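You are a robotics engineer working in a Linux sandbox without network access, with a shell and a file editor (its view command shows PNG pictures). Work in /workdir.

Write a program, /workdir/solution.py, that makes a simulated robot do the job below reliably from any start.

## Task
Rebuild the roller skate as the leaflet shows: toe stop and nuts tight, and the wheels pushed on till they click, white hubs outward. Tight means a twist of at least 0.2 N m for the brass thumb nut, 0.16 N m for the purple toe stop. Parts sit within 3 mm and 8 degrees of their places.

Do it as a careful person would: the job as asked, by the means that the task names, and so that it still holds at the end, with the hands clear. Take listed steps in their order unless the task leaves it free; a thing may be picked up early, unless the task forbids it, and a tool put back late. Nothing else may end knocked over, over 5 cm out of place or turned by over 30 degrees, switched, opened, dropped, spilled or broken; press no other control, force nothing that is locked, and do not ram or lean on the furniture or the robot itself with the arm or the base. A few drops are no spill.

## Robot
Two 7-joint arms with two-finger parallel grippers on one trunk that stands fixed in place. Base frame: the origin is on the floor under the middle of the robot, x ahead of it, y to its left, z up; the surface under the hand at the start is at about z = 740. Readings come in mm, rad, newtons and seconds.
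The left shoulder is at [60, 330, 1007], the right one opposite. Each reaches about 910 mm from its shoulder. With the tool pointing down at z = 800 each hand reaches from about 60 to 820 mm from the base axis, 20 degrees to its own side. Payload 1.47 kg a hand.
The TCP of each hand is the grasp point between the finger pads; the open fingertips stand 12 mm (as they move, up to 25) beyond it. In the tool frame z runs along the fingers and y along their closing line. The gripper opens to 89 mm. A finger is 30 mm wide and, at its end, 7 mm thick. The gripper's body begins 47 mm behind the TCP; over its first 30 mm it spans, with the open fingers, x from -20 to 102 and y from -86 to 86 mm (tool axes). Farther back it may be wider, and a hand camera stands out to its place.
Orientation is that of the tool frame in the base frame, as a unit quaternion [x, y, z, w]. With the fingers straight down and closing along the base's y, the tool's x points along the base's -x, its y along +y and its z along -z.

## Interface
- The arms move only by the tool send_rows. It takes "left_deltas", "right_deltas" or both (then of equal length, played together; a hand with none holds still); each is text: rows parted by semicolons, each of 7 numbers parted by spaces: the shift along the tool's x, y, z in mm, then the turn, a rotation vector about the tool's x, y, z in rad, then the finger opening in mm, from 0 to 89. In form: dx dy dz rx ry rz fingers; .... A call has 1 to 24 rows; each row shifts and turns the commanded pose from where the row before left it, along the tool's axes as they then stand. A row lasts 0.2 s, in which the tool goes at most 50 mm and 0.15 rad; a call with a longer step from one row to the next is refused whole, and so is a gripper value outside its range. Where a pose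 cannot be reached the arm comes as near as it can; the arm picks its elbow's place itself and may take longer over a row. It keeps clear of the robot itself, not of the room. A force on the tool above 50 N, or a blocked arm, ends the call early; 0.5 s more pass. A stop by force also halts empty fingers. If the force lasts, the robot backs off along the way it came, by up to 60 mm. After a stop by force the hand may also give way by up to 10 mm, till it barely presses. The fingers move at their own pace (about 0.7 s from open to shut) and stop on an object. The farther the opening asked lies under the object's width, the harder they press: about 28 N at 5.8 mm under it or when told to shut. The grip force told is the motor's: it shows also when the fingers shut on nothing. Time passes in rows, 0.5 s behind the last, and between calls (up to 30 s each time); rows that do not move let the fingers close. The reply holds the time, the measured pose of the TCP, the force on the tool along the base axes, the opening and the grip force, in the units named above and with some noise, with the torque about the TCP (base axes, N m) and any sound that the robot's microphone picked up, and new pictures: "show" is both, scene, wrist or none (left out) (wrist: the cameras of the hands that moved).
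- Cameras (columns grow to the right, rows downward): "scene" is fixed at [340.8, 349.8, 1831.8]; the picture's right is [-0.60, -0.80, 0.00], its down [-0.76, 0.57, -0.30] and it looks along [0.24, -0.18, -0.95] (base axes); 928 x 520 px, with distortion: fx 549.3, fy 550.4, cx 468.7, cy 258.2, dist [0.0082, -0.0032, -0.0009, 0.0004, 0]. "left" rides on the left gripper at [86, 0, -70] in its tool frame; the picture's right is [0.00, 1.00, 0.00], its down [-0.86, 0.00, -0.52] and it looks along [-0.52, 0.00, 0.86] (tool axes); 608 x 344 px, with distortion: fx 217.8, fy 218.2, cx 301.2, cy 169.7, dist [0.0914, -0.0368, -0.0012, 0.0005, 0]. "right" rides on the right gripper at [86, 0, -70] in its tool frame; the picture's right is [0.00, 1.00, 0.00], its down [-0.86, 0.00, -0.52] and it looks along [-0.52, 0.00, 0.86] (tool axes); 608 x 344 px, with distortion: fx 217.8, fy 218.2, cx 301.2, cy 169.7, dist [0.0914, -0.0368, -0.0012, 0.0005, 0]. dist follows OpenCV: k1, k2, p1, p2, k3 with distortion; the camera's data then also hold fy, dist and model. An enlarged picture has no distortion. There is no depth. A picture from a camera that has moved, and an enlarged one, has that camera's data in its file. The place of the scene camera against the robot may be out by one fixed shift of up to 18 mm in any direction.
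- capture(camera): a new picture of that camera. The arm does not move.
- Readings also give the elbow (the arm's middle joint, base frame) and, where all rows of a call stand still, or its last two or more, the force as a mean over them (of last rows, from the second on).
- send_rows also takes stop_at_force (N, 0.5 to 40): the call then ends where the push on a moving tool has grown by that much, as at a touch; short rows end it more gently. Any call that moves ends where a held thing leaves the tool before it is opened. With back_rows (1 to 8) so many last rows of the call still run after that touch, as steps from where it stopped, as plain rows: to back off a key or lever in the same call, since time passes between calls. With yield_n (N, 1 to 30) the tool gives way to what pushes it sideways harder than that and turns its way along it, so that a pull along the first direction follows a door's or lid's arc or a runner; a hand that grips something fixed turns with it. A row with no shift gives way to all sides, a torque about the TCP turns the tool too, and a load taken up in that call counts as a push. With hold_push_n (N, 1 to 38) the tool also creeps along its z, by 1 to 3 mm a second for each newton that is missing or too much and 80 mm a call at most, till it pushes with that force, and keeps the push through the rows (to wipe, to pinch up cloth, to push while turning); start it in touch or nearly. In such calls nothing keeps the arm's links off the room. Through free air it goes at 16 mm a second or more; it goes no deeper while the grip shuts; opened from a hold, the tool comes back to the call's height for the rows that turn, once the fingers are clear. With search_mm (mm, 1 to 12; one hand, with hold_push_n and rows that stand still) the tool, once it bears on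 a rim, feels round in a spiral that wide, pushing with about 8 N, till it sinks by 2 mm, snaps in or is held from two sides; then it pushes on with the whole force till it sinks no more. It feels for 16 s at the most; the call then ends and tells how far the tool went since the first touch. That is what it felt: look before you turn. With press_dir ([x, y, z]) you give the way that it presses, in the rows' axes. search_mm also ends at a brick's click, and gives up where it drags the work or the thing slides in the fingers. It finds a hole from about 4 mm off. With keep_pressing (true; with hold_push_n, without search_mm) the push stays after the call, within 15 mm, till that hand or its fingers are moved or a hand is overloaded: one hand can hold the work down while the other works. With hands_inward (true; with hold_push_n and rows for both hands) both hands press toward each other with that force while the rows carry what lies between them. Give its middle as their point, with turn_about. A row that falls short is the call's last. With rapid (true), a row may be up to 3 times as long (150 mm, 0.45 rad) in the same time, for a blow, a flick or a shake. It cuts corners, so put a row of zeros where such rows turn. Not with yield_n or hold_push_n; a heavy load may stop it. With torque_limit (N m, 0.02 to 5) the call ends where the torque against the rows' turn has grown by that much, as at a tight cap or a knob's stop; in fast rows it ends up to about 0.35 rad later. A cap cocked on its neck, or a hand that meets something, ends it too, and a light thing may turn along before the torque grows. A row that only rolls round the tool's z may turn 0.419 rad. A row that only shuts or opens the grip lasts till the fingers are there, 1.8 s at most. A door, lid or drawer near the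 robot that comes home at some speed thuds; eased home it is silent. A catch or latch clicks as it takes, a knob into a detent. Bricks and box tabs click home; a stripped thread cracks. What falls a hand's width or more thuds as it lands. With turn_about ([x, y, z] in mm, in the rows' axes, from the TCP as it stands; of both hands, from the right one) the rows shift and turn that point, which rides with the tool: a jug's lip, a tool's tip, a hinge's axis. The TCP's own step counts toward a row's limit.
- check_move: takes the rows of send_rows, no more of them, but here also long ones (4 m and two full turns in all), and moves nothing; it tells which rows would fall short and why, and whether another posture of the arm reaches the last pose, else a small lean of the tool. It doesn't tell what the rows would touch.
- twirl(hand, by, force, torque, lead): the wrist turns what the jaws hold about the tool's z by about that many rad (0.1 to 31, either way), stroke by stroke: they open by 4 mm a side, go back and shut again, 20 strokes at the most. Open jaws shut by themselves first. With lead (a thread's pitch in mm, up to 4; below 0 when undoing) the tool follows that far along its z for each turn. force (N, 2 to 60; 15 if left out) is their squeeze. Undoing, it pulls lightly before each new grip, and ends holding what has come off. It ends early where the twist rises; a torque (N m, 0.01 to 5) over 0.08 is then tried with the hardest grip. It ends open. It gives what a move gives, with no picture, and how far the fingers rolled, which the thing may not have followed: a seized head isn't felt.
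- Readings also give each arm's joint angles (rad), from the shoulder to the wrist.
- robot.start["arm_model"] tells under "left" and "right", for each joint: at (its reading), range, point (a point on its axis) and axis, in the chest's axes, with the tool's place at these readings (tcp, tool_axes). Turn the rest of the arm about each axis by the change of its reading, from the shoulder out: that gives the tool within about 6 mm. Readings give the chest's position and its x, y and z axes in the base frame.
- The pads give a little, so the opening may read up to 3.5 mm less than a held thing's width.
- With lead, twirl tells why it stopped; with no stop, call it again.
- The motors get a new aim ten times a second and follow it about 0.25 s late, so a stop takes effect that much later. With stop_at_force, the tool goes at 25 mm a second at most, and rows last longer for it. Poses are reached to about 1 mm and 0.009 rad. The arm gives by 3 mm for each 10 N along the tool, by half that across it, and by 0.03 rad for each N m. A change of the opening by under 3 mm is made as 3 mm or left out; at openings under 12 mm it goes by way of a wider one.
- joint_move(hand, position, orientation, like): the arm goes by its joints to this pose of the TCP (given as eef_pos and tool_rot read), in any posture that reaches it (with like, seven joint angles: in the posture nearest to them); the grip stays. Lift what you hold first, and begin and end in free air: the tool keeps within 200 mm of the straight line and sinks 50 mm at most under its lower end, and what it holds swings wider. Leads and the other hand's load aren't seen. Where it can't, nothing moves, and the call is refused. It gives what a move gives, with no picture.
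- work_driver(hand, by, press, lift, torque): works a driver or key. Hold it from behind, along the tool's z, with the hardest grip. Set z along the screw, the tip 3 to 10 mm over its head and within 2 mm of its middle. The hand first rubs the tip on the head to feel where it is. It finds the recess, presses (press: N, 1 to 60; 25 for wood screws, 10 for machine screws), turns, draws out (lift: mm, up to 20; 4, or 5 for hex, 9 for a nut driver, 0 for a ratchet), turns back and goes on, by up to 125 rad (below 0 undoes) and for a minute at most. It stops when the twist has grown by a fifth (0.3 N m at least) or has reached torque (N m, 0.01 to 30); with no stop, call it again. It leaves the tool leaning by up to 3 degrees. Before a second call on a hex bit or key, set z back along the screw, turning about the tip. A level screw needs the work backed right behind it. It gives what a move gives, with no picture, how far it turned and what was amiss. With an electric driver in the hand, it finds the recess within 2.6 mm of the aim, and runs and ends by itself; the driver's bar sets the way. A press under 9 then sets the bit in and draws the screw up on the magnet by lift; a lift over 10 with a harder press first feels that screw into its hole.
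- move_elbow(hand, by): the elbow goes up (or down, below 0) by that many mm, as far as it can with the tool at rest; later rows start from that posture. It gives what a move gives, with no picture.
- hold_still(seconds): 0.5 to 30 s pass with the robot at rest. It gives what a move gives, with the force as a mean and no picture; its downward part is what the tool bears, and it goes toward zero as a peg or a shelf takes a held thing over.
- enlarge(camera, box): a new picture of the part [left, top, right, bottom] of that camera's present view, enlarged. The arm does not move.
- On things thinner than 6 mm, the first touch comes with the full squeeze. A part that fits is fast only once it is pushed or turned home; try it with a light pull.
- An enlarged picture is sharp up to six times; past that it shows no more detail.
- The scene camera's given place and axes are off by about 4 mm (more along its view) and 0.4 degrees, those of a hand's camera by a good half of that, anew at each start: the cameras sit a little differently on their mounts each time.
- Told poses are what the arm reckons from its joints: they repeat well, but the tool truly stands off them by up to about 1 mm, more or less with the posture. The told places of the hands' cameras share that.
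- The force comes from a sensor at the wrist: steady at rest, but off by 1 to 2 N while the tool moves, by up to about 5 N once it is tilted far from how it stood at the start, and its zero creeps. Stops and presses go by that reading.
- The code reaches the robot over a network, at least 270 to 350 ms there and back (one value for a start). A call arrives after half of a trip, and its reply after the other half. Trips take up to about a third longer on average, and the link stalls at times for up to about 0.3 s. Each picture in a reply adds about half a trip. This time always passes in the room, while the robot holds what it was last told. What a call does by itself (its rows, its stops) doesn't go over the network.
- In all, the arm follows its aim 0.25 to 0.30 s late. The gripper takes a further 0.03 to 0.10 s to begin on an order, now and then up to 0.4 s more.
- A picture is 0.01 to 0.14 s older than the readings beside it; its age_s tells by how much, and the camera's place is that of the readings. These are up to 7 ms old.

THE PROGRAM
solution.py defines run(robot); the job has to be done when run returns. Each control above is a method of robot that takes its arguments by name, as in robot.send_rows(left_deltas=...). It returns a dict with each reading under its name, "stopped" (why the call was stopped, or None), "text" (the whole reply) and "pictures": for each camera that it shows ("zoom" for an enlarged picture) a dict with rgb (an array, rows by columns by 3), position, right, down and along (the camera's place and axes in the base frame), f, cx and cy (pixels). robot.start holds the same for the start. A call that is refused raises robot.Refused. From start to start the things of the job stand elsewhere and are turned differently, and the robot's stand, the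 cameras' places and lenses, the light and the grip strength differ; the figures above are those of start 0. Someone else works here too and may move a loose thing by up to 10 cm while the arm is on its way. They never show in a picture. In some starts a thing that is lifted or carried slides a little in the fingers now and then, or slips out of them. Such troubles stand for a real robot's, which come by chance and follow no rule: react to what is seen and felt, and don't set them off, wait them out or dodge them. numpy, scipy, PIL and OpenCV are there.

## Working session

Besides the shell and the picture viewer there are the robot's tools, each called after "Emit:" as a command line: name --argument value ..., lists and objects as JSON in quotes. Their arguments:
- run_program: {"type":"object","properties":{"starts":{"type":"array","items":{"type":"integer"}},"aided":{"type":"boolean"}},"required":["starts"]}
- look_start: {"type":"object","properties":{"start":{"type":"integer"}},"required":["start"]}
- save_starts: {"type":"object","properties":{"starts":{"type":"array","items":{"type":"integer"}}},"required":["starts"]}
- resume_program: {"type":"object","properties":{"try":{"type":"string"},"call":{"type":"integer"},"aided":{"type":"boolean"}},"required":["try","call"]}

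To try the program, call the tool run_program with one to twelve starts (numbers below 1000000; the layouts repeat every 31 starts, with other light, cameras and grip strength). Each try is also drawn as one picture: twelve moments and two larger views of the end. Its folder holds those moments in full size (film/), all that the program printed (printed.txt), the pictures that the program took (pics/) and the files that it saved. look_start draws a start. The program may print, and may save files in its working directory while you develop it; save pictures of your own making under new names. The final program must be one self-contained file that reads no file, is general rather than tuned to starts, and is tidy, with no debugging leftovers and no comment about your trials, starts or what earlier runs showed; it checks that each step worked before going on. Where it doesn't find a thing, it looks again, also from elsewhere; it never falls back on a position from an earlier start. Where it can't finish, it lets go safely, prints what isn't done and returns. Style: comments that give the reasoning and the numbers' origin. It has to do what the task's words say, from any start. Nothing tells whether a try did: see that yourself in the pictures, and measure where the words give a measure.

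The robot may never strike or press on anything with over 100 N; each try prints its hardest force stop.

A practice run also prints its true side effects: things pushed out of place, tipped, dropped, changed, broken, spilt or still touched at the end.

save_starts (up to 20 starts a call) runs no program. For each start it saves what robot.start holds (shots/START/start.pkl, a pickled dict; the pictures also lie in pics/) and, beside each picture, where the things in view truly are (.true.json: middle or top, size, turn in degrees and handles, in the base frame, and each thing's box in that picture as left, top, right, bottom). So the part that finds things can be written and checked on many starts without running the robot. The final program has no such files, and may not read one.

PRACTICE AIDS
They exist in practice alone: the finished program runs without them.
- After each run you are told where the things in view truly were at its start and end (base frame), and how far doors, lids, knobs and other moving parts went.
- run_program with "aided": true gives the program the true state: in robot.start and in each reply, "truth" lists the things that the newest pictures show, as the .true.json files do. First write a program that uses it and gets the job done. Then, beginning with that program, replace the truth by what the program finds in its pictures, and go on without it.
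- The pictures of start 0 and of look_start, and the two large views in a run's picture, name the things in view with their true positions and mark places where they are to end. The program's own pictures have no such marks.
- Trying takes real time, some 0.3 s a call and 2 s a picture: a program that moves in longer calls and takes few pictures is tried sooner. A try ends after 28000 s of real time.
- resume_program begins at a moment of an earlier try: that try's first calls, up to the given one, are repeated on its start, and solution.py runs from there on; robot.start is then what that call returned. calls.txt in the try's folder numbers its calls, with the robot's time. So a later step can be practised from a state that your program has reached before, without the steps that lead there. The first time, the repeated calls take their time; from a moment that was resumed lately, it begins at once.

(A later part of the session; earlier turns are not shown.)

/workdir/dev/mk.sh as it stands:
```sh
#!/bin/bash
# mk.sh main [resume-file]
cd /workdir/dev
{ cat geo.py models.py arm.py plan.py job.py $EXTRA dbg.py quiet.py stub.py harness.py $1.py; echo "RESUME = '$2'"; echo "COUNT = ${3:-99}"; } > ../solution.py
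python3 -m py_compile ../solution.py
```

```bash
cd /workdir/dev; cat geo.py
```

```text
import collections
import functools
import itertools
import math
import operator

import cv2
import numpy as np
from scipy.optimize import linear_sum_assignment
from scipy.spatial import cKDTree
from scipy.spatial.transform import Rotation

X, Y, Z = np.eye(3)
rad = math.radians
first = operator.itemgetter(0)
FIXED = 1e-4  # the leeway of a shift or turn that a fit must leave alone
LEANING = (3, 3, 3, 0.2, 0.2, 0.2)  # and the leeways of a part that may lie anyhow


# ---------------------------------------------------------------- geometry
# A pose is a 4 x 4 matrix; lengths are mm, angles rad.

def unit(v):
    v = np.asarray(v, float)
    return v / np.maximum(np.linalg.norm(v, axis=-1, keepdims=True), 1e-9)


def spin(rotvec):
    return cv2.Rodrigues(np.asarray(rotvec, float))[0]


def rotvec_of(R):
    return Rotation.from_matrix(R).as_rotvec()


def pose(p=(0, 0, 0), R=None):
    T = np.eye(4)
    T[:3, 3] = p
    if R is not None:
        T[:3, :3] = R
    return T


def inverse(T):
    return pose(-T[:3, :3].T @ T[:3, 3], T[:3, :3].T)


def apply(T, points):
    return np.asarray(points, float) @ T[:3, :3].T + T[:3, 3]


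def shifted(T, by):
    return pose(T[:3, 3] + by, T[:3, :3])


def turned(T, rotvec, about):
    """The pose T after a turn about an axis through the point `about`."""
    R = spin(rotvec)
    return pose(about + R @ (T[:3, 3] - about), R @ T[:3, :3])


def frame(axis):
    """Some rotation whose z is `axis`."""
    z = unit(axis)
    y = unit(np.cross(z, X if abs(z[0]) < 0.9 else -Z))
    return np.c_[np.cross(y, z), y, z]


def bearing(v):
    return math.atan2(v[1], v[0])


def wrap(angle):
    return (angle + math.pi) % (2 * math.pi) - math.pi


class Solid:
    """A box, or a cylinder along its own z, by its pose and half sizes.

    A cylinder may have a `bore` of some radius, or a `taper` by which it narrows downward (mm a mm).
    Both count in pictures, not for distances. `drawn` tells whether it shows edges: True, False or 'outline'.
    """

    def __init__(self, T, half, is_round, drawn=True, taper=0.0, bore=0.0):
        self.T, self.half, self.is_round = T, np.array(half, float), is_round
        self.drawn, self.taper, self.bore = drawn, taper, bore

    def moved(self, T):
        return Solid(T @ self.T, self.half, self.is_round, self.drawn, self.taper, self.bore)

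    def radius(self, z):
        return self.half[0] - self.taper * (self.half[2] - z)

    def local(self, points):
        return (points - self.T[:3, 3]) @ self.T[:3, :3]

    def distance(self, points):
        q = np.abs(self.local(points))
        if self.is_round:
            q = np.stack([np.hypot(q[..., 0], q[..., 1]), q[..., 2]], -1) - self.half[1:]
        else:
            q = q - self.half
        return np.linalg.norm(np.maximum(q, 0), axis=-1) + np.minimum(q.max(-1), 0)

    def hides(self, eye, points):
        """Which points it hides; it is shrunk a little so as not to hide its own outline."""
        o, d, half = self.local(eye), self.local(points) - self.local(eye), self.half - 0.15
        d[np.abs(d) < 1e-9] = 1e-9
        a, b = (-half - o) / d, (half - o) / d
        enter, leave = np.minimum(a, b).max(1), np.maximum(a, b).min(1)
        if self.is_round:
            dd = d[:, 0] ** 2 + d[:, 1] ** 2
            mid = -(d[:, :2] @ o[:2]) / dd
            chord = np.sqrt(np.maximum(mid ** 2 - (o[:2] @ o[:2] - half[0] ** 2) / dd, 0))
            enter, leave = np.maximum(enter, mid - chord), np.minimum(leave, mid + chord)
        hit = (enter < leave) & (enter < 1) & (leave > 0)
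        if self.taper or self.bore:
            x, y, z = (o + np.linspace(enter, np.minimum(leave, 1), 9 if self.taper else 2)[..., None] * d).T
            out = np.hypot(x, y)
            hit &= (out < self.radius(z) - 0.15 if self.taper else out > self.bore + 0.15).any(1)
        return hit

    def edges(self, eye, step):
        """Its rims and outline as seen from `eye`: a list of (points, tangents)."""
        c, R, h = self.T[:3, 3], self.T[:3, :3], self.half
        if self.is_round:
            ends = [(c + z * R[:, 2], self.radius(z)) for z in (-h[2], h[2])]
            found = [circle(end, R, radius, step) for end, radius in ends]
            e = self.local(eye)
            if self.drawn == 'outline':  # a rounded rim shows only where the surface turns away
                points, tangents = found[int(e[2] > 0)]
                away = (np.cross(tangents, R[:, 2]) * (eye - points)).sum(1) < 0
                found[int(e[2] > 0)] = points[away], tangents[away]
            cosine = self.radius(e[2]) / max(math.hypot(e[0], e[1]), 1e-9)
            if abs(cosine) < 0.95:
                for a in (bearing(e) - math.acos(cosine), bearing(e) + math.acos(cosine)):
                    out = R[:, 0] * math.cos(a) + R[:, 1] * math.sin(a)
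                    found.append(line(*(end + radius * out for end, radius in ends), step))
            return found
        arms = (R * h).T
        return [line(mid - arms[i], mid + arms[i], step) for i in range(3)
                for mid in (c + s * arms[i - 1] + t * arms[i - 2] for s in (-1, 1) for t in (-1, 1))]


def rod(radius, start, end, drawn=True):
    start, end = np.array(start, float), np.array(end, float)
    return Solid(pose((start + end) / 2, frame(end - start)),
                 [radius, radius, np.linalg.norm(end - start) / 2], True, drawn)


def post(radius, z0, z1, x=0.0, y=0.0, drawn=True, **options):
    return Solid(pose((x, y, (z0 + z1) / 2)), [radius, radius, (z1 - z0) / 2], True, drawn, **options)


def box(xs, ys, zs, drawn=True):
    spans = np.array([xs, ys, zs], float)
    return Solid(pose(spans.mean(1)), np.abs(spans[:, 1] - spans[:, 0]) / 2, False, drawn)


def circle(centre, R, radius, step):
    a = np.linspace(0, 2 * math.pi, max(12, int(2 * math.pi * radius / step)), endpoint=False)[:, None]
    return (centre + radius * (np.cos(a) * R[:, 0] + np.sin(a) * R[:, 1]),
            np.cos(a) * R[:, 1] - np.sin(a) * R[:, 0])


def line(a, b, step):
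    n = max(1, int(np.linalg.norm(b - a) / step))
    return a + (np.arange(n)[:, None] + 0.5) / n * (b - a), np.tile(unit(b - a), (n, 1))


def skin(solids, step):
    """Points spread over the surfaces of solids, their edges included."""
    points = []
    for s in solids:
        axes = [np.linspace(-h, h, max(2, math.ceil(2 * h / step) + 1)) for h in s.half]
        grid = np.stack(np.meshgrid(*axes), -1).reshape(-1, 3)
        grid = grid[(np.abs(grid) > s.half - 1e-6).any(1)]
        if s.is_round:  # squeeze the square section into a round one
            grid[:, :2] = unit(grid[:, :2]) * np.abs(grid[:, :2]).max(1, keepdims=True)
        points.append(apply(s.T, grid))
    return np.concatenate(points)


class Shape:
    """A thing's solids, and level circles (x, y, z, radius) on them: holes, hubs, chamfers."""

    def __init__(self, solids, circles=()):
        self.solids, self.circles = list(solids), list(circles)

    def placed(self, T):
        return [s.moved(T) for s in self.solids]

    def edges(self, T, eye, step, screens=()):
        """Points and tangents of the edges that `eye` sees with the thing at T, past the solids `screens`."""
        solids = self.placed(T)
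        found = [e for s in solids if s.drawn for e in s.edges(eye, step)]
        found += [circle(apply(T, c[:3]), T[:3, :3], c[3], step) for c in self.circles]
        points, tangents = (np.concatenate(part) for part in zip(*found))
        seen = np.ones(len(points), bool)
        for s in solids + list(screens):
            seen &= ~s.hides(eye, points)
        return points[seen], tangents[seen]


# ---------------------------------------------------------------- pictures

def camera_of(picture):
    """The told pose of a picture's camera: x to the right, y down, z along the view."""
    return pose(picture['position'], spin(rotvec_of(np.c_[picture['right'], picture['down'], picture['along']])))


class View:
    """A picture with its camera; `screens` are solids known to stand in it (the fingers)."""

    def __init__(self, picture, camera=None, screens=()):
        camera = camera_of(picture) if camera is None else camera
        self.rgb, self.eye, self.axes = np.asarray(picture['rgb']), camera[:3, 3], camera[:3, :3].T
        self.f = np.array([picture['f'], picture.get('fy', picture['f'])])
        self.centre = np.array([picture['cx'], picture['cy']])
        self.dist = np.array(picture.get('dist', np.zeros(5)), float)
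        self.size = np.array(self.rgb.shape[1::-1])
        self.screens = list(screens)

    def project(self, points):
        v = (np.asarray(points, float) - self.eye) @ self.axes.T
        depth = np.maximum(v[..., 2], 1.0)
        x, y = v[..., 0] / depth, v[..., 1] / depth
        k1, k2, p1, p2, _ = self.dist
        r2 = np.minimum(x * x + y * y, 3.0)  # the lens model folds back beyond the picture's corners
        k = 1 + k1 * r2 + k2 * r2 * r2
        u = np.stack([x * k + 2 * p1 * x * y + p2 * (r2 + 2 * x * x),
                      y * k + 2 * p2 * x * y + p1 * (r2 + 2 * y * y)], -1)
        return u * self.f + self.centre

    def inside(self, uv, margin=1):
        return ((uv >= margin) & (uv <= self.size - 1 - margin)).all(-1)

    def ray(self, uv):
        aim = (np.asarray(uv, float) - self.centre) / self.f
        v = aim.copy()
        for _ in range(12):  # undo the distortion by iteration
            d = np.concatenate([v, np.ones(v.shape[:-1] + (1,))], -1) @ self.axes
            v = v + aim - (self.project(self.eye + 100 * d) - self.centre) / self.f
        return unit(d)

    def on_level(self, uv, z):
        d = self.ray(uv)
        return self.eye + d * (z - self.eye[2]) / np.minimum(d[..., 2:], -1e-3)

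    def pixel_size(self, point):
        return max((point - self.eye) @ self.axes[2], 20.0) / self.f[0]

    def slopes(self):
        """Each colour's slope along columns and rows, in units of the picture's own grain."""
        image = cv2.GaussianBlur(np.log(self.rgb.astype(np.float32) + 30), (0, 0), 0.9)
        gx, gy = cv2.Sobel(image, -1, 1, 0), cv2.Sobel(image, -1, 0, 1)
        grain = np.float32(np.clip(np.percentile(np.sqrt((gx ** 2 + gy ** 2).sum(2)), 35), 0.03, 0.09))
        return gx / grain, gy / grain

    def directions(self):
        """The direction of the edge at each pixel, as a vector at twice its angle: an edge has no front or back."""
        gx, gy = self.slopes
        xx, yy, xy = (gx * gx).sum(2), (gy * gy).sum(2), (gx * gy).sum(2)
        return cv2.GaussianBlur(np.dstack([xx - yy, 2 * xy]) / (xx + yy + 4)[..., None], (0, 0), 1.2)

    def outline(self, shape, T, screens=(), spacing=3.0):
        """The shape's visible edges: their points in space and in the picture, and their normals there."""
        step = spacing * self.pixel_size(T[:3, 3])
        points, tangents = shape.edges(T, self.eye, step, self.screens + list(screens))
        uv = self.project(points)
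        along = unit(self.project(points + 0.05 * tangents) - uv)
        return points, uv, np.c_[-along[:, 1], along[:, 0]]

    def edge_peaks(self, uv, normals, reach):
        """Where edges cross each normal within `reach` pixels, and how clear they are (0 to 1)."""
        offsets = np.arange(-reach - 1, reach + 1.1, 0.5)
        at = (uv[:, None] + offsets[:, None] * normals[:, None]).astype(np.float32)
        gx, gy = (cv2.remap(g, at[..., 0], at[..., 1], cv2.INTER_LINEAR) for g in self.slopes)
        nx, ny = normals[:, 0, None, None], normals[:, 1, None, None]
        across = np.linalg.norm(gx * nx + gy * ny, axis=2)
        lengthwise = np.linalg.norm(gx * ny - gy * nx, axis=2)
        before, here, after = across[:, :-4], across[:, 2:-2], across[:, 4:]
        peak = (here >= across[:, 1:-3]) & (here > across[:, 3:-1])
        between = np.clip((after - before) / np.maximum(2 * (2 * here - before - after), 1e-6), -0.5, 0.5)
        excess = np.maximum(here - 1.5 * lengthwise[:, 2:-2] - 0.7, 0)
        return offsets[2:-2] + between, peak * excess / (excess + 1.5)


def edge_misfits(view, shape, T, screens, reach):
    """For each edge point of the shape, the likeliest edge of the picture within `reach` pixels.

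    Returns the points, their normals, the edges' offsets, how clear they are, and each point's share:
    points that fall together in the picture count as one, so that no pose gains by lining up its rims.
    """
    points, uv, normals = view.outline(shape, T, screens)
    keep = view.inside(uv, 3)
    points, uv, normals = points[keep], uv[keep], normals[keep]
    if not len(points):
        return points, normals, np.zeros(0), np.zeros(0), np.zeros(0)
    offsets, clear = view.edge_peaks(uv, normals, math.ceil(reach))
    weights = clear * np.exp(-2 * (offsets / reach) ** 2)
    best = np.arange(len(uv)), weights.argmax(1)
    shares = 1 / cKDTree(uv).query_ball_point(uv, 2.4, return_length=True)
    return points, normals, offsets[best], weights[best], shares


def fit(shape, guess, views, leeway, screens=(), pull=8.0, axes=None):
    """Pulls the shape's edges onto those of the pictures and returns its pose.

    leeway: how far the guess may be off, as three shifts and three turns along `axes` (else the base's).
    pull: from how many pixels away an edge draws at first.
    """
    basis = np.kron(np.eye(2), np.eye(3) if axes is None else axes)
    stiffness = basis @ np.diag(1 / np.square(leeway)) @ basis.T
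    T = guess
    for reach in np.r_[np.geomspace(pull, 2.5, 6), 2.5, 2.5]:
        lhs = stiffness.copy()
        rhs = -stiffness @ np.r_[T[:3, 3] - guess[:3, 3], rotvec_of(T[:3, :3] @ guess[:3, :3].T)]
        for view in views:
            points, normals, offsets, weights, shares = edge_misfits(view, shape, T, screens, reach)
            uv = view.project(points)
            push = np.stack([((view.project(points + 0.01 * a) - uv) * normals).sum(1) / 0.01 for a in (X, Y, Z)], 1)
            J = np.c_[push, np.cross(points - T[:3, 3], push)]
            weights = weights * shares / 8  # neighbouring points share their errors
            lhs += J.T @ (J * weights[:, None])
            rhs += J.T @ (weights * offsets)
        step = np.linalg.solve(lhs, rhs)
        T = shifted(turned(T, step[3:], T[:3, 3]), step[:3])
    return T


def best_fit(shape, guesses, views, leeway, screens=(), **options):
    """The best of the fits from several guesses, as (support, pose). Support is 0 for no edge in place, 1 for all."""
    best, most = (0.0, None), -np.inf
    for guess in guesses:
        T = fit(shape, guess, views, leeway, screens, **options)
        weights, shares = np.concatenate([edge_misfits(view, shape, T, screens, 2.5)[3:] for view in views], 1)
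        evidence = (weights - 0.25) @ shares  # the sum, so that a pose gains nothing by showing fewer edges
        if evidence > most:
            best, most = (float(weights @ shares / max(shares.sum(), 40)), T), evidence
    return best


def search(shape, guess, view, reach, screens=(), across=Z, count=1):
    """Slides the shape's outline over the picture, up to `reach` mm; returns the best (score, pose) pairs.

    The poses are shifted in the plane whose normal is `across`. Edges score by their direction alone,
    so that clutter averages out and faint steel edges count like strong ones.
    """
    _, uv, normals = view.outline(shape, guess, screens, 2.0)
    if len(uv) < 12:
        return []
    span = int(min(reach / view.pixel_size(guess[:3, 3]), 400)) + 1
    low = np.floor(uv.min(0)).astype(int)
    size = np.ceil(uv.max(0)).astype(int) - low + 1
    if size.max() > 1500:
        return []
    template = np.zeros((size[1], size[0], 2), np.float32)
    cells = np.rint(uv - low).astype(int)
    np.add.at(template, (cells[:, 1], cells[:, 0]),
              np.c_[normals[:, 0] ** 2 - normals[:, 1] ** 2, 2 * normals[:, 0] * normals[:, 1]] / len(uv))
    move = np.float32([[1, 0, span - low[0]], [0, 1, span - low[1]]])
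    scores = cv2.matchTemplate(cv2.warpAffine(view.directions, move, tuple(int(n) for n in size + 2 * span)),
                               template, cv2.TM_CCORR)
    found, middle = [], view.project(guess[:3, 3])
    for _ in range(count):
        _, score, _, at = cv2.minMaxLoc(scores)
        d = view.ray(middle + at - span)
        found.append((score, pose(view.eye + d * ((guess[:3, 3] - view.eye) @ across) / (d @ across), guess[:3, :3])))
        cv2.circle(scores, at, max(3, int(3 / view.pixel_size(guess[:3, 3]))), -1.0, -1)
    return found


def recognise(shape, guesses, views, reach, leeway, count=1, wanted=lambda T: True, across=Z, **options):
    """The best fit among the `wanted` poses that searches in the first view turn up, as (support, pose)."""
    found = [f for G in guesses for f in search(shape, G, views[0], reach, across=across, count=count)]
    likeliest = itertools.islice((T for _, T in sorted(found, key=lambda f: -f[0]) if wanted(T)), 12)
    # A thing's outline changes with its place in the picture, so search once more from close by.
    guesses = [G for T in likeliest for _, G in search(shape, T, views[0], 6, across=across)]
    return best_fit(shape, guesses, views, leeway, **options)
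```

```bash
cd /workdir/dev; cat off.py; cat t32.py; cat t6.py; ./mk.sh main ""; time python3 t6.py 5 2>&1 | tail -30
```

```text
import sys,glob,json,re,time
from PIL import Image
src=''.join(open(f'/workdir/dev/{n}.py').read() for n in 'geo models arm plan job dbg stub harness'.split()); exec(src)
m=open('/workdir/dev/meas.py').read(); exec(m[m.index('def pic'):m.index('def tool_axes')]); exec(m[m.index('def pfit'):])
class R: Refused=Exception
def loadv(f):
    rgb,eye,axes,fo,c,dist,scr,poses=pickle.load(open(f,'rb'))[:8]
    v=View(dict(rgb=rgb,f=fo[0],fy=fo[1],cx=c[0],cy=c[1],dist=dist),pose(eye,axes.T),[Solid(*s) for s in scr])
    if scr:
        gap=np.linalg.norm(scr[0][0][:3,3]-scr[4][0][:3,3])-7.5; v.gap=gap
        v.T=scr[0][0]@inverse(finger_solids(gap,0.8)[0].T)
    return v,poses
def kind_of(f):
    return [k for k in KINDS.values() if k.name.replace(' ','_') in f][0]
exec(open('/workdir/dev/off.py').read())
job=restore(R(),'/workdir/runs/022_start2/ck173.pkl' if os.path.exists('/workdir/runs/022_start2/ck173.pkl') else '/workdir/runs/024_start2/ck177.pkl',live=False)
class Stop(Exception): pass
def take(part,plan): raise Stop
job.take=take
def test(kind,slot,up,at,yaw):
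    part=[p for p in job.parts if p.kind is kind and not p.slot][-1]; old=part.T
    part.T=kind.lying(unit(up),np.array(at,float),yaw); t0=time.time()
    p,plan=job.choose(slot,MORE_GRIPS[kind]); print(kind.name,up,at,'direct',round(plan.cost,1),plan.arm.name,p is part,round(time.time()-t0,1)); t0=time.time()
    try: job.turn_over(part,slot)
    except Stop: pass
    except Defeat as e: print(e)
    print('   ',round(time.time()-t0,1)); part.T=old
S={s.name:s for s in job.slots}; print([s.name for s in job.slots if s.part][-1],[b[:3,3] for b in job.boards])
at=apply(job.boards[1],(-48,-30,0))
for yaw in (0.3,2): test(TRUCK,S['front truck'],(0.38,0,-0.92),at,yaw)
test(TRUCK,S['front truck'],(0.39,0.43,0.81),at,1)
test(WHEEL,job.slots[-1],-Z,at,0)
test(BLUE,S['rear blue cushion'],X,at,1)
test(BLUE,S['rear blue cushion'],Z,at,1)
import sys,pickle,time
exec(''.join(open(f'/workdir/dev/{n}.py').read() for n in 'geo models arm plan job dbg stub'.split()))
class R: pass
for st in map(int,sys.argv[1:]):
    r=R(); r.start=pickle.load(open(f'/workdir/shots/{st}/start.pkl','rb')); job=Job(r); stub_survey(job,st)
    for slot in job.slots:
        t0=time.time()
        part,plan=job.choose(slot,GRIPS[slot.kind])
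        A=plan.pick@plan.grip.T; B=job.seat(slot)@plan.place@plan.grip.T
        f=lambda T:f"z{T[:3,2]} xaz {math.degrees(bearing(T[:3,0])):.0f}"
        print(st,f'{slot.name:26s} {plan.arm.name[0]} {plan.cost:5.2f} from {part.T[:2,3].round()} {f(A)} -> {f(B)} arc {math.degrees(plan.arc):.0f} {time.time()-t0:.1f}s')
        part.T,part.slot,slot.part=job.seat(slot),slot,part
5 toe stop                   l  4.44 from [528. -20.] z[ 0.26  0.22 -0.94] xaz 40 -> z[ 0.32  0.12 -0.94] xaz 20 arc 180 0.4s
5 lower rear steel washer    l  2.01 from [717. 522.] z[ 0.43 -0.26 -0.87] xaz -31 -> z[ 0.47 -0.17 -0.87] xaz -20 arc 0 1.2s
5 lower front steel washer   r  2.45 from [765. -25.] z[ 0.42  0.28 -0.87] xaz 34 -> z[ 0.38  0.32 -0.87] xaz 40 arc 0 0.9s
5 rear orange cushion        l  1.92 from [695. 414.] z[ 0.31 -0.39 -0.87] xaz -51 -> z[ 0.47 -0.17 -0.87] xaz -20 arc 0 0.6s
5 front orange cushion       r  2.43 from [769. -80.] z[ 0.38  0.52 -0.77] xaz 54 -> z[ 0.63  0.11 -0.77] xaz 10 arc 0 0.3s
5 rear truck                 l  3.20 from [ 659. -210.] z[ 0.49 -0.31 -0.81] xaz -97 -> z[ 0.47 -0.34 -0.81] xaz -100 arc 0 0.5s
5 front truck                l  2.92 from [604. 557.] z[-0.09  0.37 -0.93] xaz 75 -> z[ 0.16 -0.34 -0.93] xaz -94 arc 0 0.3s
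5 rear blue cushion          l  2.14 from [706. 468.] z[ 0.4  -0.5  -0.77] xaz -51 -> z[ 0.63  0.11 -0.77] xaz 10 arc 0 0.5s
5 front blue cushion         r  2.13 from [ 772. -135.] z[ 0.38  0.52 -0.77] xaz 54 -> z[ 0.63  0.11 -0.77] xaz 10 arc 0 0.3s
5 upper rear steel washer    l  2.00 from [685. 360.] z[ 0.61  0.21 -0.77] xaz 19 -> z[ 0.6   0.22 -0.77] xaz 20 arc 0 0.6s
5 upper front steel washer   r  1.95 from [ 775. -190.] z[ 0.52 -0.38 -0.77] xaz -36 -> z[ 0.63  0.11 -0.77] xaz 10 arc 0 0.3s
5 rear brass thumb nut       l  5.78 from [728. 579.] z[ 0.55 -0.33 -0.77] xaz -31 -> z[ 0.49  0.41 -0.77] xaz 40 arc 110 0.4s
5 front brass thumb nut      r  6.62 from [ 779. -248.] z[ 0.38  0.52 -0.77] xaz 54 -> z[ 0.11  0.63 -0.77] xaz 80 arc 90 0.2s
5 rear left wheel            l  3.56 from [594. 444.] z[ 0.17 -0.03 -0.98] xaz -101 -> z[ 0.5  -0.   -0.87] xaz -90 arc 0 0.8s
5 rear right wheel           r  4.43 from [660. -29.] z[-0.03  0.42 -0.91] xaz 94 -> z[ 0.78  0.42 -0.45] xaz 112 arc 0 0.6s
5 front right wheel          r  3.47 from [664. -97.] z[ 0.17  0.01 -0.98] xaz 94 -> z[ 0.5  -0.   -0.87] xaz 90 arc 0 0.4s
5 front left wheel           l  3.32 from [581. 378.] z[ 0.12 -0.25 -0.96] xaz -104 -> z[ 0.84 -0.22 -0.49] xaz -101 arc 0 0.2s
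real	0m9.045s
user	0m9.055s
sys	0m0.053s
```

```bash
cd /workdir/dev; time python3 t32.py 2>&1 | tail -30; ls /workdir/runs | tail -20; cat brief.sh
```

```text
rear truck [array([722.66, 473.24, 750.78]), array([ 774.01, -244.98,  750.96])]
truck (0.38, 0, -0.92) [ 732.33 -283.28  750.96] direct inf left True 0.7
== turn over truck: right cost 8.34 w 29.2 z [ 0.04  0.01 -1.  ] [ 657.34  -50.2  1001.11] fit
    3.1
truck (0.38, 0, -0.92) [ 732.33 -283.28  750.96] direct inf left True 0.7
== turn over truck: right cost 18.83 w 14.0 z [-0.02  0.04 -1.  ] [ 657.34  -50.2  1026.39] 
    1.7
truck (0.39, 0.43, 0.81) [ 732.33 -283.28  750.96] direct 3.3 right True 0.7
== turn over truck: right cost 8.41 w 14.0 z [ 0.24  0.31 -0.92]  
    2.4
wheel [-0. -0. -1.] [ 732.33 -283.28  750.96] direct 3.4 left False 4.3
== turn over wheel: right cost 8.32 w 54.0 z [ 0.3   0.17 -0.94] [ 657.24   29.8  1032.69] fit
    5.4
blue cushion [1. 0. 0.] [ 732.33 -283.28  750.96] direct 2.0 left False 2.3
a blue cushion lies where the fingers cannot get at it
    0.8
blue cushion [0. 0. 1.] [ 732.33 -283.28  750.96] direct 2.0 left False 2.0
== turn over blue cushion: right cost 8.56 w 24.7 z [ 0.33  0.1  -0.94]  
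    1.4
026_start5
027_start9
028_start10
028_start11
028_start12
028_start13
029_start10
029_start11
029_start12
029_start13
029_start14
029_start15
030_start12
031_start5
032_start10
032_start11
032_start12
032_start13
032_start14
032_start15
#!/bin/bash
# brief.sh run : log without the per-call trace
grep -v -E '^[0-9]+\.[0-9] [lr] |^  push |^  hub' /workdir/runs/$1/log.txt | sed 's/array//g; s/  */ /g' | cut -c1-190
real	0m25.940s
user	0m26.029s
sys	0m0.064s
```

Emit:
run_program --starts '[16]'

```text
start 16: the program ran to its end; ended at 1577 s after 690 calls; force stops 0; side effects: none; picture: runs/033_start16/film.png
truly, at the start (base frame, mm): steel washer middle [722.0, 309.0, 760.0], turned -94.0 degrees; orange cushion middle [726.0, 364.0, 756.0], turned -94.0 degrees; blue cushion middle [729.0, 419.0, 755.0], turned -94.0 degrees; steel washer middle [732.0, 474.0, 760.0], turned -94.0 degrees; skate truck middle [629.0, 493.0, 773.0], turned -4.0 degrees; steel washer middle [739.0, -78.0, 760.0], turned -73.0 degrees; orange cushion middle [755.0, -130.0, 756.0], turned -73.0 degrees; blue cushion middle [772.0, -183.0, 755.0], turned -73.0 degrees; steel washer middle [788.0, -235.0, 760.0], turned -73.0 degrees; skate truck middle [693.0, -279.0, 773.0], turned 17.0 degrees; pink wheel middle [617.0, 312.0, 780.0], turned -71.0 degrees; pink wheel middle [622.0, 380.0, 780.0], turned -71.0 degrees; brass thumb nut middle [736.0, 531.0, 755.0], turned -94.0 degrees; pink wheel middle [638.0, -106.0, 780.0], turned -95.0 degrees; pink wheel middle [658.0, -171.0, 780.0], turned -95.0 degrees; brass thumb nut middle [806.0, -291.0, 755.0], turned -73.0 degrees
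truly, at the end (base frame, mm): steel washer middle [759.0, 110.0, 912.0], turned -147.0 degrees; orange cushion middle [761.0, 110.0, 921.0], turned -56.0 degrees; blue cushion middle [761.0, 111.0, 938.0], turned -37.0 degrees; steel washer middle [760.0, 110.0, 946.0], turned -30.0 degrees; skate truck middle [773.0, 111.0, 926.0], turned 0.0 degrees; steel washer middle [676.0, 109.0, 912.0], turned -24.0 degrees; orange cushion middle [675.0, 109.0, 921.0], turned -10.0 degrees; blue cushion middle [675.0, 110.0, 938.0], turned -121.0 degrees; steel washer middle [676.0, 110.0, 946.0], turned -13.0 degrees; skate truck middle [663.0, 109.0, 926.0], turned -180.0 degrees; pink wheel middle [652.0, 161.0, 942.0], turned -180.0 degrees; pink wheel middle [784.0, 162.0, 942.0], turned -180.0 degrees; brass thumb nut middle [760.0, 110.0, 954.0], turned -11.0 degrees; pink wheel middle [784.0, 59.0, 942.0], turned 0.0 degrees; pink wheel middle [652.0, 58.0, 942.0], turned 0.0 degrees; brass thumb nut middle [676.0, 110.0, 954.0], turned -28.0 degrees
lower rear steel washer: the steel washer slipped out of the fingers; trying again
front truck: the truck slipped out of the fingers; trying again
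== turn over truck: right cost 5.46 w 29.2 z [ 0.39 -0.05 -0.92] [ 656.59   27.76 1022.39] fit
ALL DONE []
```

View /workdir/runs/033_start16/film.png

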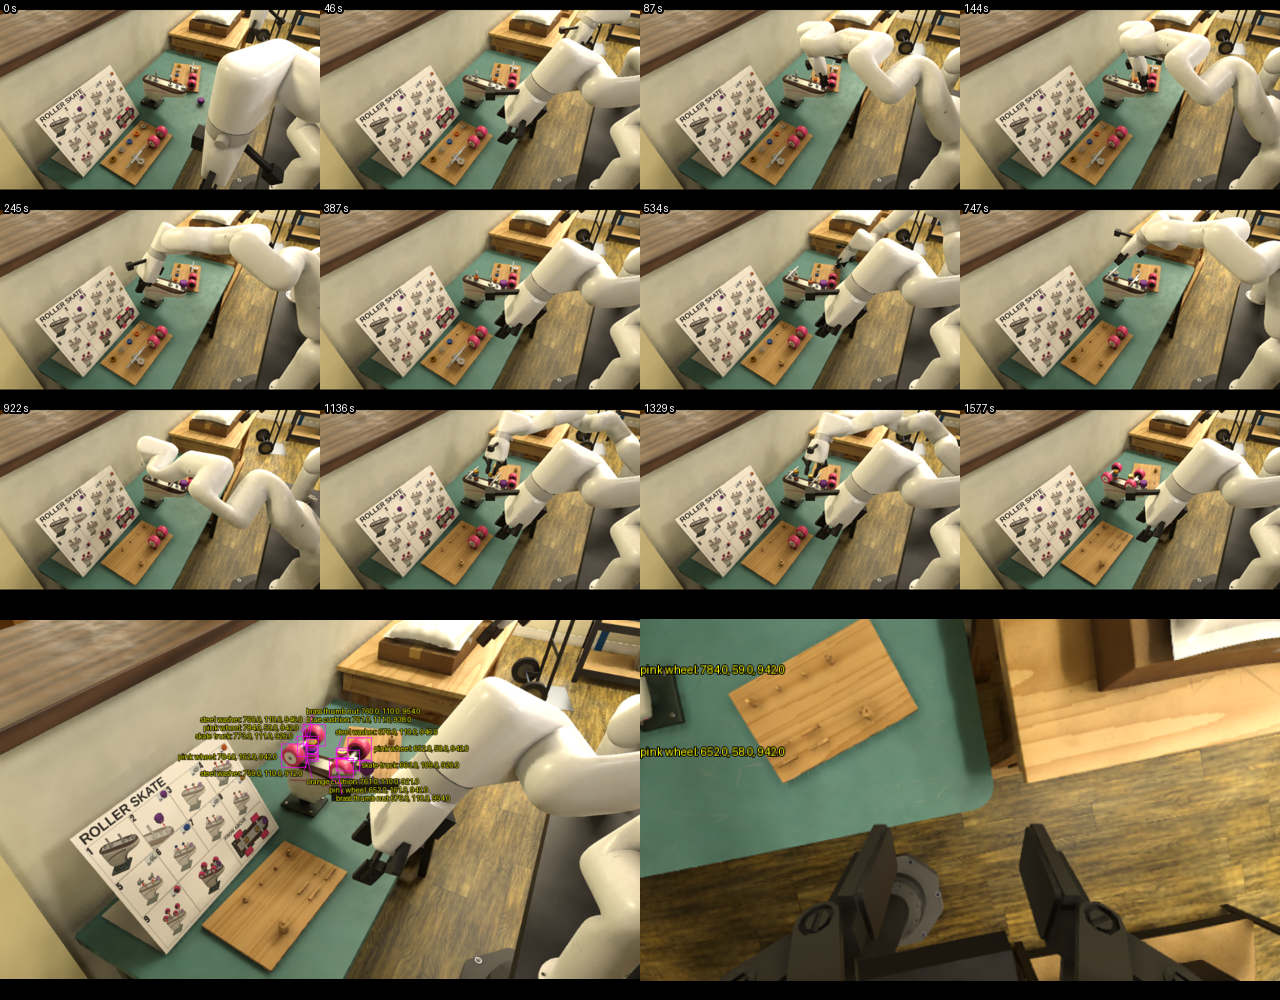

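```bash
cd /workdir/dev; ./brief.sh 033_start16 | grep -E '^==|tightened|top |seated|handed|trying|pressed|felt' | cut -c1-150; ls /workdir/runs/033_start16/film
```

```text
 wide toe stop [542. -11.44 755. ] [[540.0, -11.0, 756.0]]
== toe stop: left cost 4.41 from [539.97 -10.95 755.56] z [ 0.26 0.22 -0.94] -> [ 0.32 0.12 -0.94] arc 180
 pick toe stop 0.71 (([539.73, -13.05, 754.36]), ([-0.25, -2.1 , -1.2 ]), ([-0., 0., 0.]))
 felt 5.24 [0.8 1.56 5.24]
 top -1.7
 tightened 0.475 drift 0.012 5
 seated 0.65 [-0.52 -0.02 -0.64] [-0.1 0.59 0. ]
== lower rear steel washer: left cost 2.19 from [721.93 305.49 761.18] z [ 0.28 0.42 -0.87] -> [ 0.47 -0.17 -0.87] arc 0
lower rear steel washer: the steel washer slipped out of the fingers; trying again
== lower rear steel washer: left cost 2.52 from [721.66 305.14 760.16] z [ 0.26 0.22 -0.94] -> [ 0.32 -0.12 -0.94] arc 0
 pressed 21.88 [ 0.25 1.11 21.78]
 felt -0.03 [-0.58 1.46 -0.03]
 seated 0.74 [-0.82 -0.33 0.46] [-0.19 -0.12 -0. ]
== lower front steel washer: right cost 1.87 from [738.52 -77.49 761.25] z [ 0.49 -0.11 -0.87] -> [ 0.39 0.32 -0.87] arc 0
 pressed 0.19 [0.22 0.2 0.38]
 seated 0.67 [ 0.03 0.58 -0.03] [ 0.29 -0.68 0. ]
== rear orange cushion: left cost 1.97 from [725.53 360.37 756.68] z [ 0.3 -0.4 -0.87] -> [ 0.47 -0.17 -0.87] arc 0
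 pressed 45.47 [ 0.18 -0.31 45.46]
 felt 1.05 [0.94 1.35 1.05]
 seated 0.7 [-0.12 -0.6 -0.2 ] [-0.08 -0.26 -0. ]
== front orange cushion: right cost 2.51 from [ 755.09 -129.93 756.75] z [ 0.46 -0.19 -0.87] -> [ 0.39 0.32 -0.87] arc 0
 pressed 40.8 [-1.79 -0.27 37.39]
 felt -3.69 [-1.31 -0.87 -3.69]
 seated 0.7 [-0.8 -0.58 -0.48] [-0.08 -0.28 -0. ]
== rear truck: left cost 2.29 from [616.83 490.76 777.88] z [ 0.32 -0.2 -0.93] -> [ 0.34 -0.18 -0.92] arc 0
 pressed 0.07 [0.86 0.12 0.2 ]
 seated 0.69 [-0.7 -0.06 0.42] [-0.28 -0.58 0.44]
== front truck: right cost 3.71 from [ 680.57 -282.47 777.95] z [ 0.15 -0.48 -0.87] -> [ 0. 0.5 -0.87] arc 0
front truck: the truck slipped out of the fingers; trying again
== turn over truck: right cost 5.46 w 29.2 z [ 0.39 -0.05 -0.92] [ 656.59 27.76 1022.39] fit
 handed 13.6 [0.7 0.1 1.8] [-0.5 -0.4 -1.5] [ 0.17 0.25 -0.07]
 pressed 25.01 [-1.11 -0.28 24.45]
 felt -0.93 [-1.02 -1.02 -1.28]
 seated 0.66 [-0.49 0.26 0.63] [-0.2 -0.24 -0.2 ]
== rear blue cushion: left cost 2.36 from [729.13 415.25 756.18] z [ 0.38 -0.52 -0.77] -> [ 0.64 -0. -0.77] arc 0
 pressed 25.91 [ 0.84 1.29 21.46]
 felt -0.41 [ 1.3 2.62 -0.21]
 seated 0.68 [0.4 0.7 0.14] [-0.77 -1.18 -0. ]
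== front blue cushion: right cost 2.37 from [ 771.66 -182.38 756.25] z [ 0.35 0.54 -0.77] -> [ 0.63 0.11 -0.77] arc 0
 pressed -0.54 [-0.19 -0.21 -0.43]
 seated 0.58 [-0.49 -0.08 0.51] [0.57 3.29 0. ]
== upper rear steel washer: left cost 1.72 from [732.73 470.13 761.18] z [ 0.46 -0.44 -0.77] -> [ 0.63 0.11 -0.77] arc 0
 pressed 15.34 [ 0.43 1.67 12.28]
 felt -0.62 [ 0.26 1.3 -0.62]
 seated 0.7 [-0.2 -0.24 -0.3 ] [ 0.06 -0.29 0. ]
== upper front steel washer: right cost 2.53 from [ 788.22 -234.83 761.25] z [ 0.47 -0.43 -0.77] -> [ 0.61 0.22 -0.77] arc 0
 pressed -0.64 [ 0.3 -0.93 -0.49]
 seated 0.69 [-0.04 -0.64 -0.5 ] [ 0.28 -0.34 0. ]
== rear brass thumb nut: left cost 5.77 from [736.52 528.01 756.18] z [ 0.53 -0.36 -0.77] -> [ 0.5 0.41 -0.77] arc 110
 felt 10.17 [ 1.53 1.45 10.17]
 top -0.7
 tightened 0.328 drift 0.002 8
 seated 0.56 [-0.08 0.01 -0.28] [ 0.02 -1.32 0. ]
== front brass thumb nut: right cost 6.57 from [ 805.7 -290.13 756.25] z [ 0.43 0.47 -0.77] -> [ 0. 0.64 -0.77] arc 100
 felt 9.12 [ 0.1 -0.23 9.12]
 top -1.52
 tightened 0.278 drift 0.067 8
 seated 0.58 [ 0.15 -0.24 0.56] [-0.98 -0.52 0. ]
== rear left wheel: left cost 3.52 from [621.41 377.22 780.68] z [ 0.17 -0.01 -0.98] -> [ 0.51 -0. -0.86] arc 0
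 pressed 9.19 [-0.73 0.75 7.69]
 felt 1.73 [-1.87 1.9 1.73]
 seated 0.67 [-0.77 -0.3 0.1 ] [-0.33 0.27 -0. ]
== rear right wheel: right cost 4.02 from [ 637.49 -106.26 780.75] z [ 0.09 0.27 -0.96] -> [ 0.63 0.22 -0.74] arc 0
 pressed 26.58 [-3. -0.58 23.22]
 felt 0.47 [-4.42 -2.39 0.47]
 seated 0.5 [ 0.31 0.31 -1.3 ] [-0.19 -0.07 -0. ]
== front right wheel: right cost 3.39 from [ 657.98 -171.1 780.75] z [ 0.17 0.05 -0.98] -> [ 0.5 -0. -0.87] arc 0
 pressed 2.02 [-1.26 -0.14 2.02]
 seated 0.71 [-1.96 -0.1 0.36] [-0.18 0.53 0. ]
== front left wheel: left cost 3.06 from [616.96 309.36 780.68] z [ 0.15 -0.24 -0.96] -> [ 0.84 -0.23 -0.49] arc 0
 pressed 5.56 [-0.91 0.73 4.83]
 seated 0.56 [ 0.37 -0.98 -0.46] [ 0.46 0.52 -0. ]
00_0s.png
01_46s.png
02_87s.png
03_144s.png
04_245s.png
05_387s.png
06_534s.png
07_747s.png
08_922s.png
09_1136s.png
10_1329s.png
11_1577s.png
```

```bash
cd /workdir/dev; ./brief.sh 033_start16 | grep -E '^== .*(nut|toe)|tightened|top |stroke|step' | cut -c1-150; grep -E "push |heard" /workdir/runs/033_start16/log.txt | cut -c1-170 | tail -40
```

```text
 wide toe stop [542. -11.44 755. ] [[540.0, -11.0, 756.0]]
== toe stop: left cost 4.41 from [539.97 -10.95 755.56] z [ 0.26 0.22 -0.94] -> [ 0.32 0.12 -0.94] arc 180
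 pick toe stop 0.71 (([539.73, -13.05, 754.36]), ([-0.25, -2.1 , -1.2 ]), ([-0., 0., 0.]))
 stroke 7.3 False 180 [-0.3 1.38 4.63] F [-3.8 5.5 -2.8] 37.3
 top -1.7
 stroke 6.4 False 180 [0.97 1.53 6.38] F [1.6 1.2 3.8] 37.3
 stroke 5.5 False 180 [0.58 1.13 5.88] F [-0.3 1.3 3.3] 37.3
 stroke 4.6 False 180 [0.74 1.72 4.59] F [-0.1 2.5 3.4] 37.3
 stroke 3.7 False 180 [0.49 1.37 3.58] F [1.3 2.6 3.6] 37.3
 stroke 2.8 False 180 [0.11 1.49 3.18] F [-1. 2.7 3.1] 37.3
 stroke 1.9 False 180 [0.84 1.35 2.09] F [-1.1 3.2 3.5] 37.3
 stroke 1.0 True 166 [0.58 1.58 0.98] F [1.4 0.1 0.1] 37.5
 step 1 0.233 [-2.2 1.4 0.1] 38.0
 step 2 0.248 [ 0.8 2.5 -0.1] 38.0
 step 3 0.278 [ 0.6 -0.6 0.1] 38.0
 step 4 0.272 [ 0.2 -0.8 0. ] 38.0
 step 5 0.487 [ 0.1 -1.2 0. ] 38.0
 tightened 0.475 drift 0.012 5
== rear brass thumb nut: left cost 5.77 from [736.52 528.01 756.18] z [ 0.53 -0.36 -0.77] -> [ 0.5 0.41 -0.77] arc 110
 stroke 8.7 False 110 [ 0.33 0.59 10.02] F [0. 1.9 1.9] 25.5
 top -0.7
 stroke 8.24 False 110 [1.14 2.13 7.57] F [-3. 3.2 0.7] 25.5
 stroke 7.78 False 110 [0.75 2.01 7.48] F [-3.5 3.2 0.6] 25.5
 stroke 7.32 False 110 [0.69 1.56 6.87] F [-2.8 3.5 -0.5] 25.5
 stroke 6.87 False 110 [0.7 1.68 6.47] F [-2.9 4. 0.1] 25.5
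 stroke 6.41 False 110 [0.69 1.77 5.98] F [-3.6 3.9 0.8] 25.5
 stroke 5.95 False 110 [0.92 1.9 5.69] F [-3.4 3.6 0.9] 25.5
 stroke 5.49 False 110 [0.78 2.08 5.3 ] F [-3.5 4. 1. ] 25.5
 stroke 5.03 False 110 [0.88 1.83 5.01] F [-3.4 3.3 1.2] 25.5
 stroke 4.58 False 110 [0.82 1.83 3.81] F [-3.3 3.6 0.1] 25.5
 stroke 4.12 False 110 [1.09 2.41 3.82] F [-4.1 4.1 0.8] 25.5
 stroke 3.66 False 110 [0.59 1.37 3.46] F [-3. 5.1 -0.8] 25.5
 stroke 3.2 False 110 [1.06 2.44 2.33] F [-5.1 4. 0.9] 25.5
 stroke 2.74 False 110 [0.98 2.33 2.61] F [-5.6 4.5 1.4] 25.5
 stroke 2.29 False 110 [0.82 2.02 1.31] F [-2.6 3.1 -0.1] 25.5
 stroke 1.83 False 110 [0.76 1.77 1.05] F [-3.8 4.7 -0.6] 25.5
 stroke 1.37 False 110 [0.95 1.63 0.95] F [-2.3 5.2 -0.2] 25.5
 stroke 0.91 False 110 [1. 2.28 0.02] F [-3.7 3.6 0.2] 25.5
 stroke 0.45 False 110 [1.08 2.6 0.53] F [-5.1 4.5 1.1] 25.5
 stroke -0.0 True 80 [ 0.54 2.04 -1.03] F [ 1.2 -0.4 -0.9] 25.5
 step 1 0.042 [-0.6 2.4 0.2] 26.0
 step 2 0.079 [-0.2 0.4 0.4] 25.5
 step 3 0.091 [-1.2 0.1 0.3] 25.5
 step 4 0.163 [-0.5 -0.1 0. ] 25.5
 step 5 0.19 [ 0.4 -0.4 -0.1] 25.5
 step 6 0.234 [ 0.5 -0.5 0. ] 26.0
 step 7 0.324 [-1.7 1.6 -0.1] 26.0
 step 8 0.33 [-0.8 -0.1 -0.2] 26.0
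 tightened 0.328 drift 0.002 8
== front brass thumb nut: right cost 6.57 from [ 805.7 -290.13 756.25] z [ 0.43 0.47 -0.77] -> [ 0. 0.64 -0.77] arc 100
 stroke 8.7 False 100 [-0.83 -0.92 8.48] F [2.2 0.1 0.5] 26.5
 top -1.52
 stroke 8.28 False 100 [-0.98 -0.93 8.41] F [3.7 0.1 0.8] 25.5
 stroke 7.87 False 100 [-0.89 -0.86 8.1 ] F [3. 0. 1.4] 26.0
 stroke 7.45 False 100 [-1.06 -1.17 7.78] F [ 2.8 -0.5 1.4] 26.9
 stroke 7.04 False 100 [-0.95 -1.02 7.19] F [ 3.1 -1. 1.7] 26.9
 stroke 6.62 False 100 [-0.98 -1.02 6.21] F [ 2.2 -1.3 1.7] 26.0
 stroke 6.2 False 100 [-0.87 -1.17 5.7 ] F [ 3. -0.8 0.7] 26.0
 stroke 5.79 False 100 [-0.81 -0.94 5.91] F [ 2.3 -0.2 1.6] 26.5
 stroke 5.37 False 100 [-0.85 -0.98 5.7 ] F [ 2.9 -0.5 1.8] 26.9
 stroke 4.95 False 100 [-0.74 -1.04 5.21] F [ 2.9 -0.9 1.4] 26.5
 stroke 4.54 False 100 [-1. -0.92 4.09] F [ 3. -1. 1.7] 25.5
 stroke 4.12 False 100 [-0.95 -1.08 4.22] F [ 3.3 -1.1 1.9] 26.0
 stroke 3.7 False 100 [-0.85 -1.42 3.79] F [ 3.3 -1.2 1.6] 26.9
 stroke 3.28 False 100 [-1.1 -1.09 3.4 ] F [ 2.6 -0.3 1.6] 26.9
 stroke 2.86 False 101 [-1.12 -1.4 2.7 ] F [ 1.8 -1.3 1.5] 26.0
 stroke 2.45 False 100 [-0.98 -1.3 2.2 ] F [ 3.3 -1.1 1.1] 26.0
 stroke 2.03 False 101 [-0.92 -1.3 1.8 ] F [ 3.7 -0.5 1.1] 26.5
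 stroke 1.61 False 100 [-0.73 -1.02 1.72] F [ 2.2 -0.6 1. ] 26.9
 stroke 1.19 False 101 [-0.95 -0.9 0.8 ] F [ 3.2 -0.5 0. ] 26.9
 stroke 0.77 False 100 [-0.78 -0.62 0.82] F [ 2.8 -1.9 0.7] 25.5
 stroke 0.35 False 101 [-0.76 -0.87 0.43] F [ 2.5 -0.4 0.9] 26.0
 stroke -0.07 True 56 [ 0.1 -1.17 0.07] F [-0.7 -0.5 0.4] 26.9
 step 1 0.027 [0.6 1.1 0.3] 26.5
 step 2 0.059 [-0.2 2.6 0.5] 26.0
 step 3 0.081 [-1.2 -1.5 0.7] 25.5
 step 4 0.184 [0.9 0. 0.1] 25.5
 step 5 0.315 [ 0.3 1.7 -2.6] 26.0
 step 6 0.329 [ 0.2 -0.8 -0.6] 26.5
 step 7 0.334 [2.3 2.4 0.3] 26.5
 step 8 0.295 [-0.8 1.5 0.3] 26.9
 tightened 0.278 drift 0.067 8
245.2 l move<carry<slide_on p[722.7 306.6 999.8] F[ 0.3 -0.3  0. ] M[0.05 0.03 0.03] g0.0 q0.4 0.5 -0.2 1.4 -0.4 1.1 1.3 heard: thud stopped in row 8 (left hand): the hel
493.1 r move<carry<slide_on p[ 686.5 -206.8 1024.7] F[-0.1 -0.3  0.2] M[ 0.03 -0.05 -0.01] g0.0 q0.5 0.6 -0.2 1.2 -0.3 1.4 1.4 heard: thud stopped in row 11 (right hand):
  push 0.0 1.2 [-1.52  0.03 -0.09]
  push 0.1 3.9 [-1.07  0.02 -0.38]
  push 0.1 8.3 [-2.25  0.05  0.94]
  push 0.2 11.3 [-0.71  0.01  0.06]
  push 0.4 14.4 [-1.66  0.03  0.48]
  push 1.01 17.9 [-2.63  0.05  0.9 ]
  push 1.21 21.1 [-0.39  0.01 -0.19]
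1414.8 l move<push_home<attempt p[782.  158.8 946. ] F[-2.4 24.4  1.7] M[ 0.03 -0.07 -0.13] g52.9 q0.3 0.6 -0.0 1.4 -0.3 0.6 -1.1 heard: snap
  push 1.82 24.3 [-2.85  0.06  1.83]
  push 0.0 2.5 [-1.49 -0.01 -2.41]
  push 0.1 8.9 [-6.17  0.02 -0.85]
  push 0.0 8.4 [-0.17 -0.   -0.55]
  push 0.1 13.4 [-4.05  0.02  0.12]
  push 0.2 15.8 [-3.64  0.02  0.31]
  push 0.4 18.5 [-2.03  0.01 -0.4 ]
  push 0.6 23.0 [-3.82  0.02  0.77]
1476.2 r move<push_home<attempt p[780.5  60.7 945.1] F[ -5.1 -26.9   0.7] M[-0.01 -0.19  0.21] g52.9 q0.6 0.9 -0.2 1.2 -0.1 0.4 -1.0 heard: snap
  push 1.7 26.9 [-5.    0.02  0.55]
  push 0.0 2.0 [-0.08  0.   -0.59]
  push 0.4 5.5 [-0.83  0.01  0.12]
  push 0.71 10.9 [-4.47  0.05  1.14]
  push 0.81 12.8 [-2.54  0.03  1.14]
  push 0.91 16.0 [-1.6   0.02  0.45]
1514.0 r move<push_home<attempt p[648.3  61.3 945.7] F[ -5.  -21.4   2.1] M[-0.09 -0.13  0.23] g52.9 q0.7 0.6 -0.1 1.5 -0.4 0.7 -0.6 heard: snap
  push 2.11 21.5 [-4.73  0.05  2.17]
  push 0.0 -0.8 [ 0.21  0.   -1.9 ]
  push 2.8 -0.2 [ 1.   -0.01  0.  ]
  push 3.3 4.5 [-0.85  0.    1.79]
  push 3.7 8.8 [-3.2   0.03  1.57]
  push 3.9 11.2 [ 0.38 -0.   -0.33]
  push 4.0 16.0 [-1.47  0.02  0.25]
  push 4.1 20.3 [-2.32  0.02  0.74]
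  push 4.4 23.8 [-1.86  0.02  0.93]
  push 4.6 27.3 [-1.9   0.02  0.02]
1561.1 l move<push_home<attempt p[647.6 159.6 944.4] F[-0.6 29.9  0.3] M[ 0.04 -0.14  0.02] g52.9 q0.3 0.3 0.1 2.4 0.2 -0.6 -1.6 heard: snap
  push 5.7 29.9 [-0.93  0.01  0.21]
```

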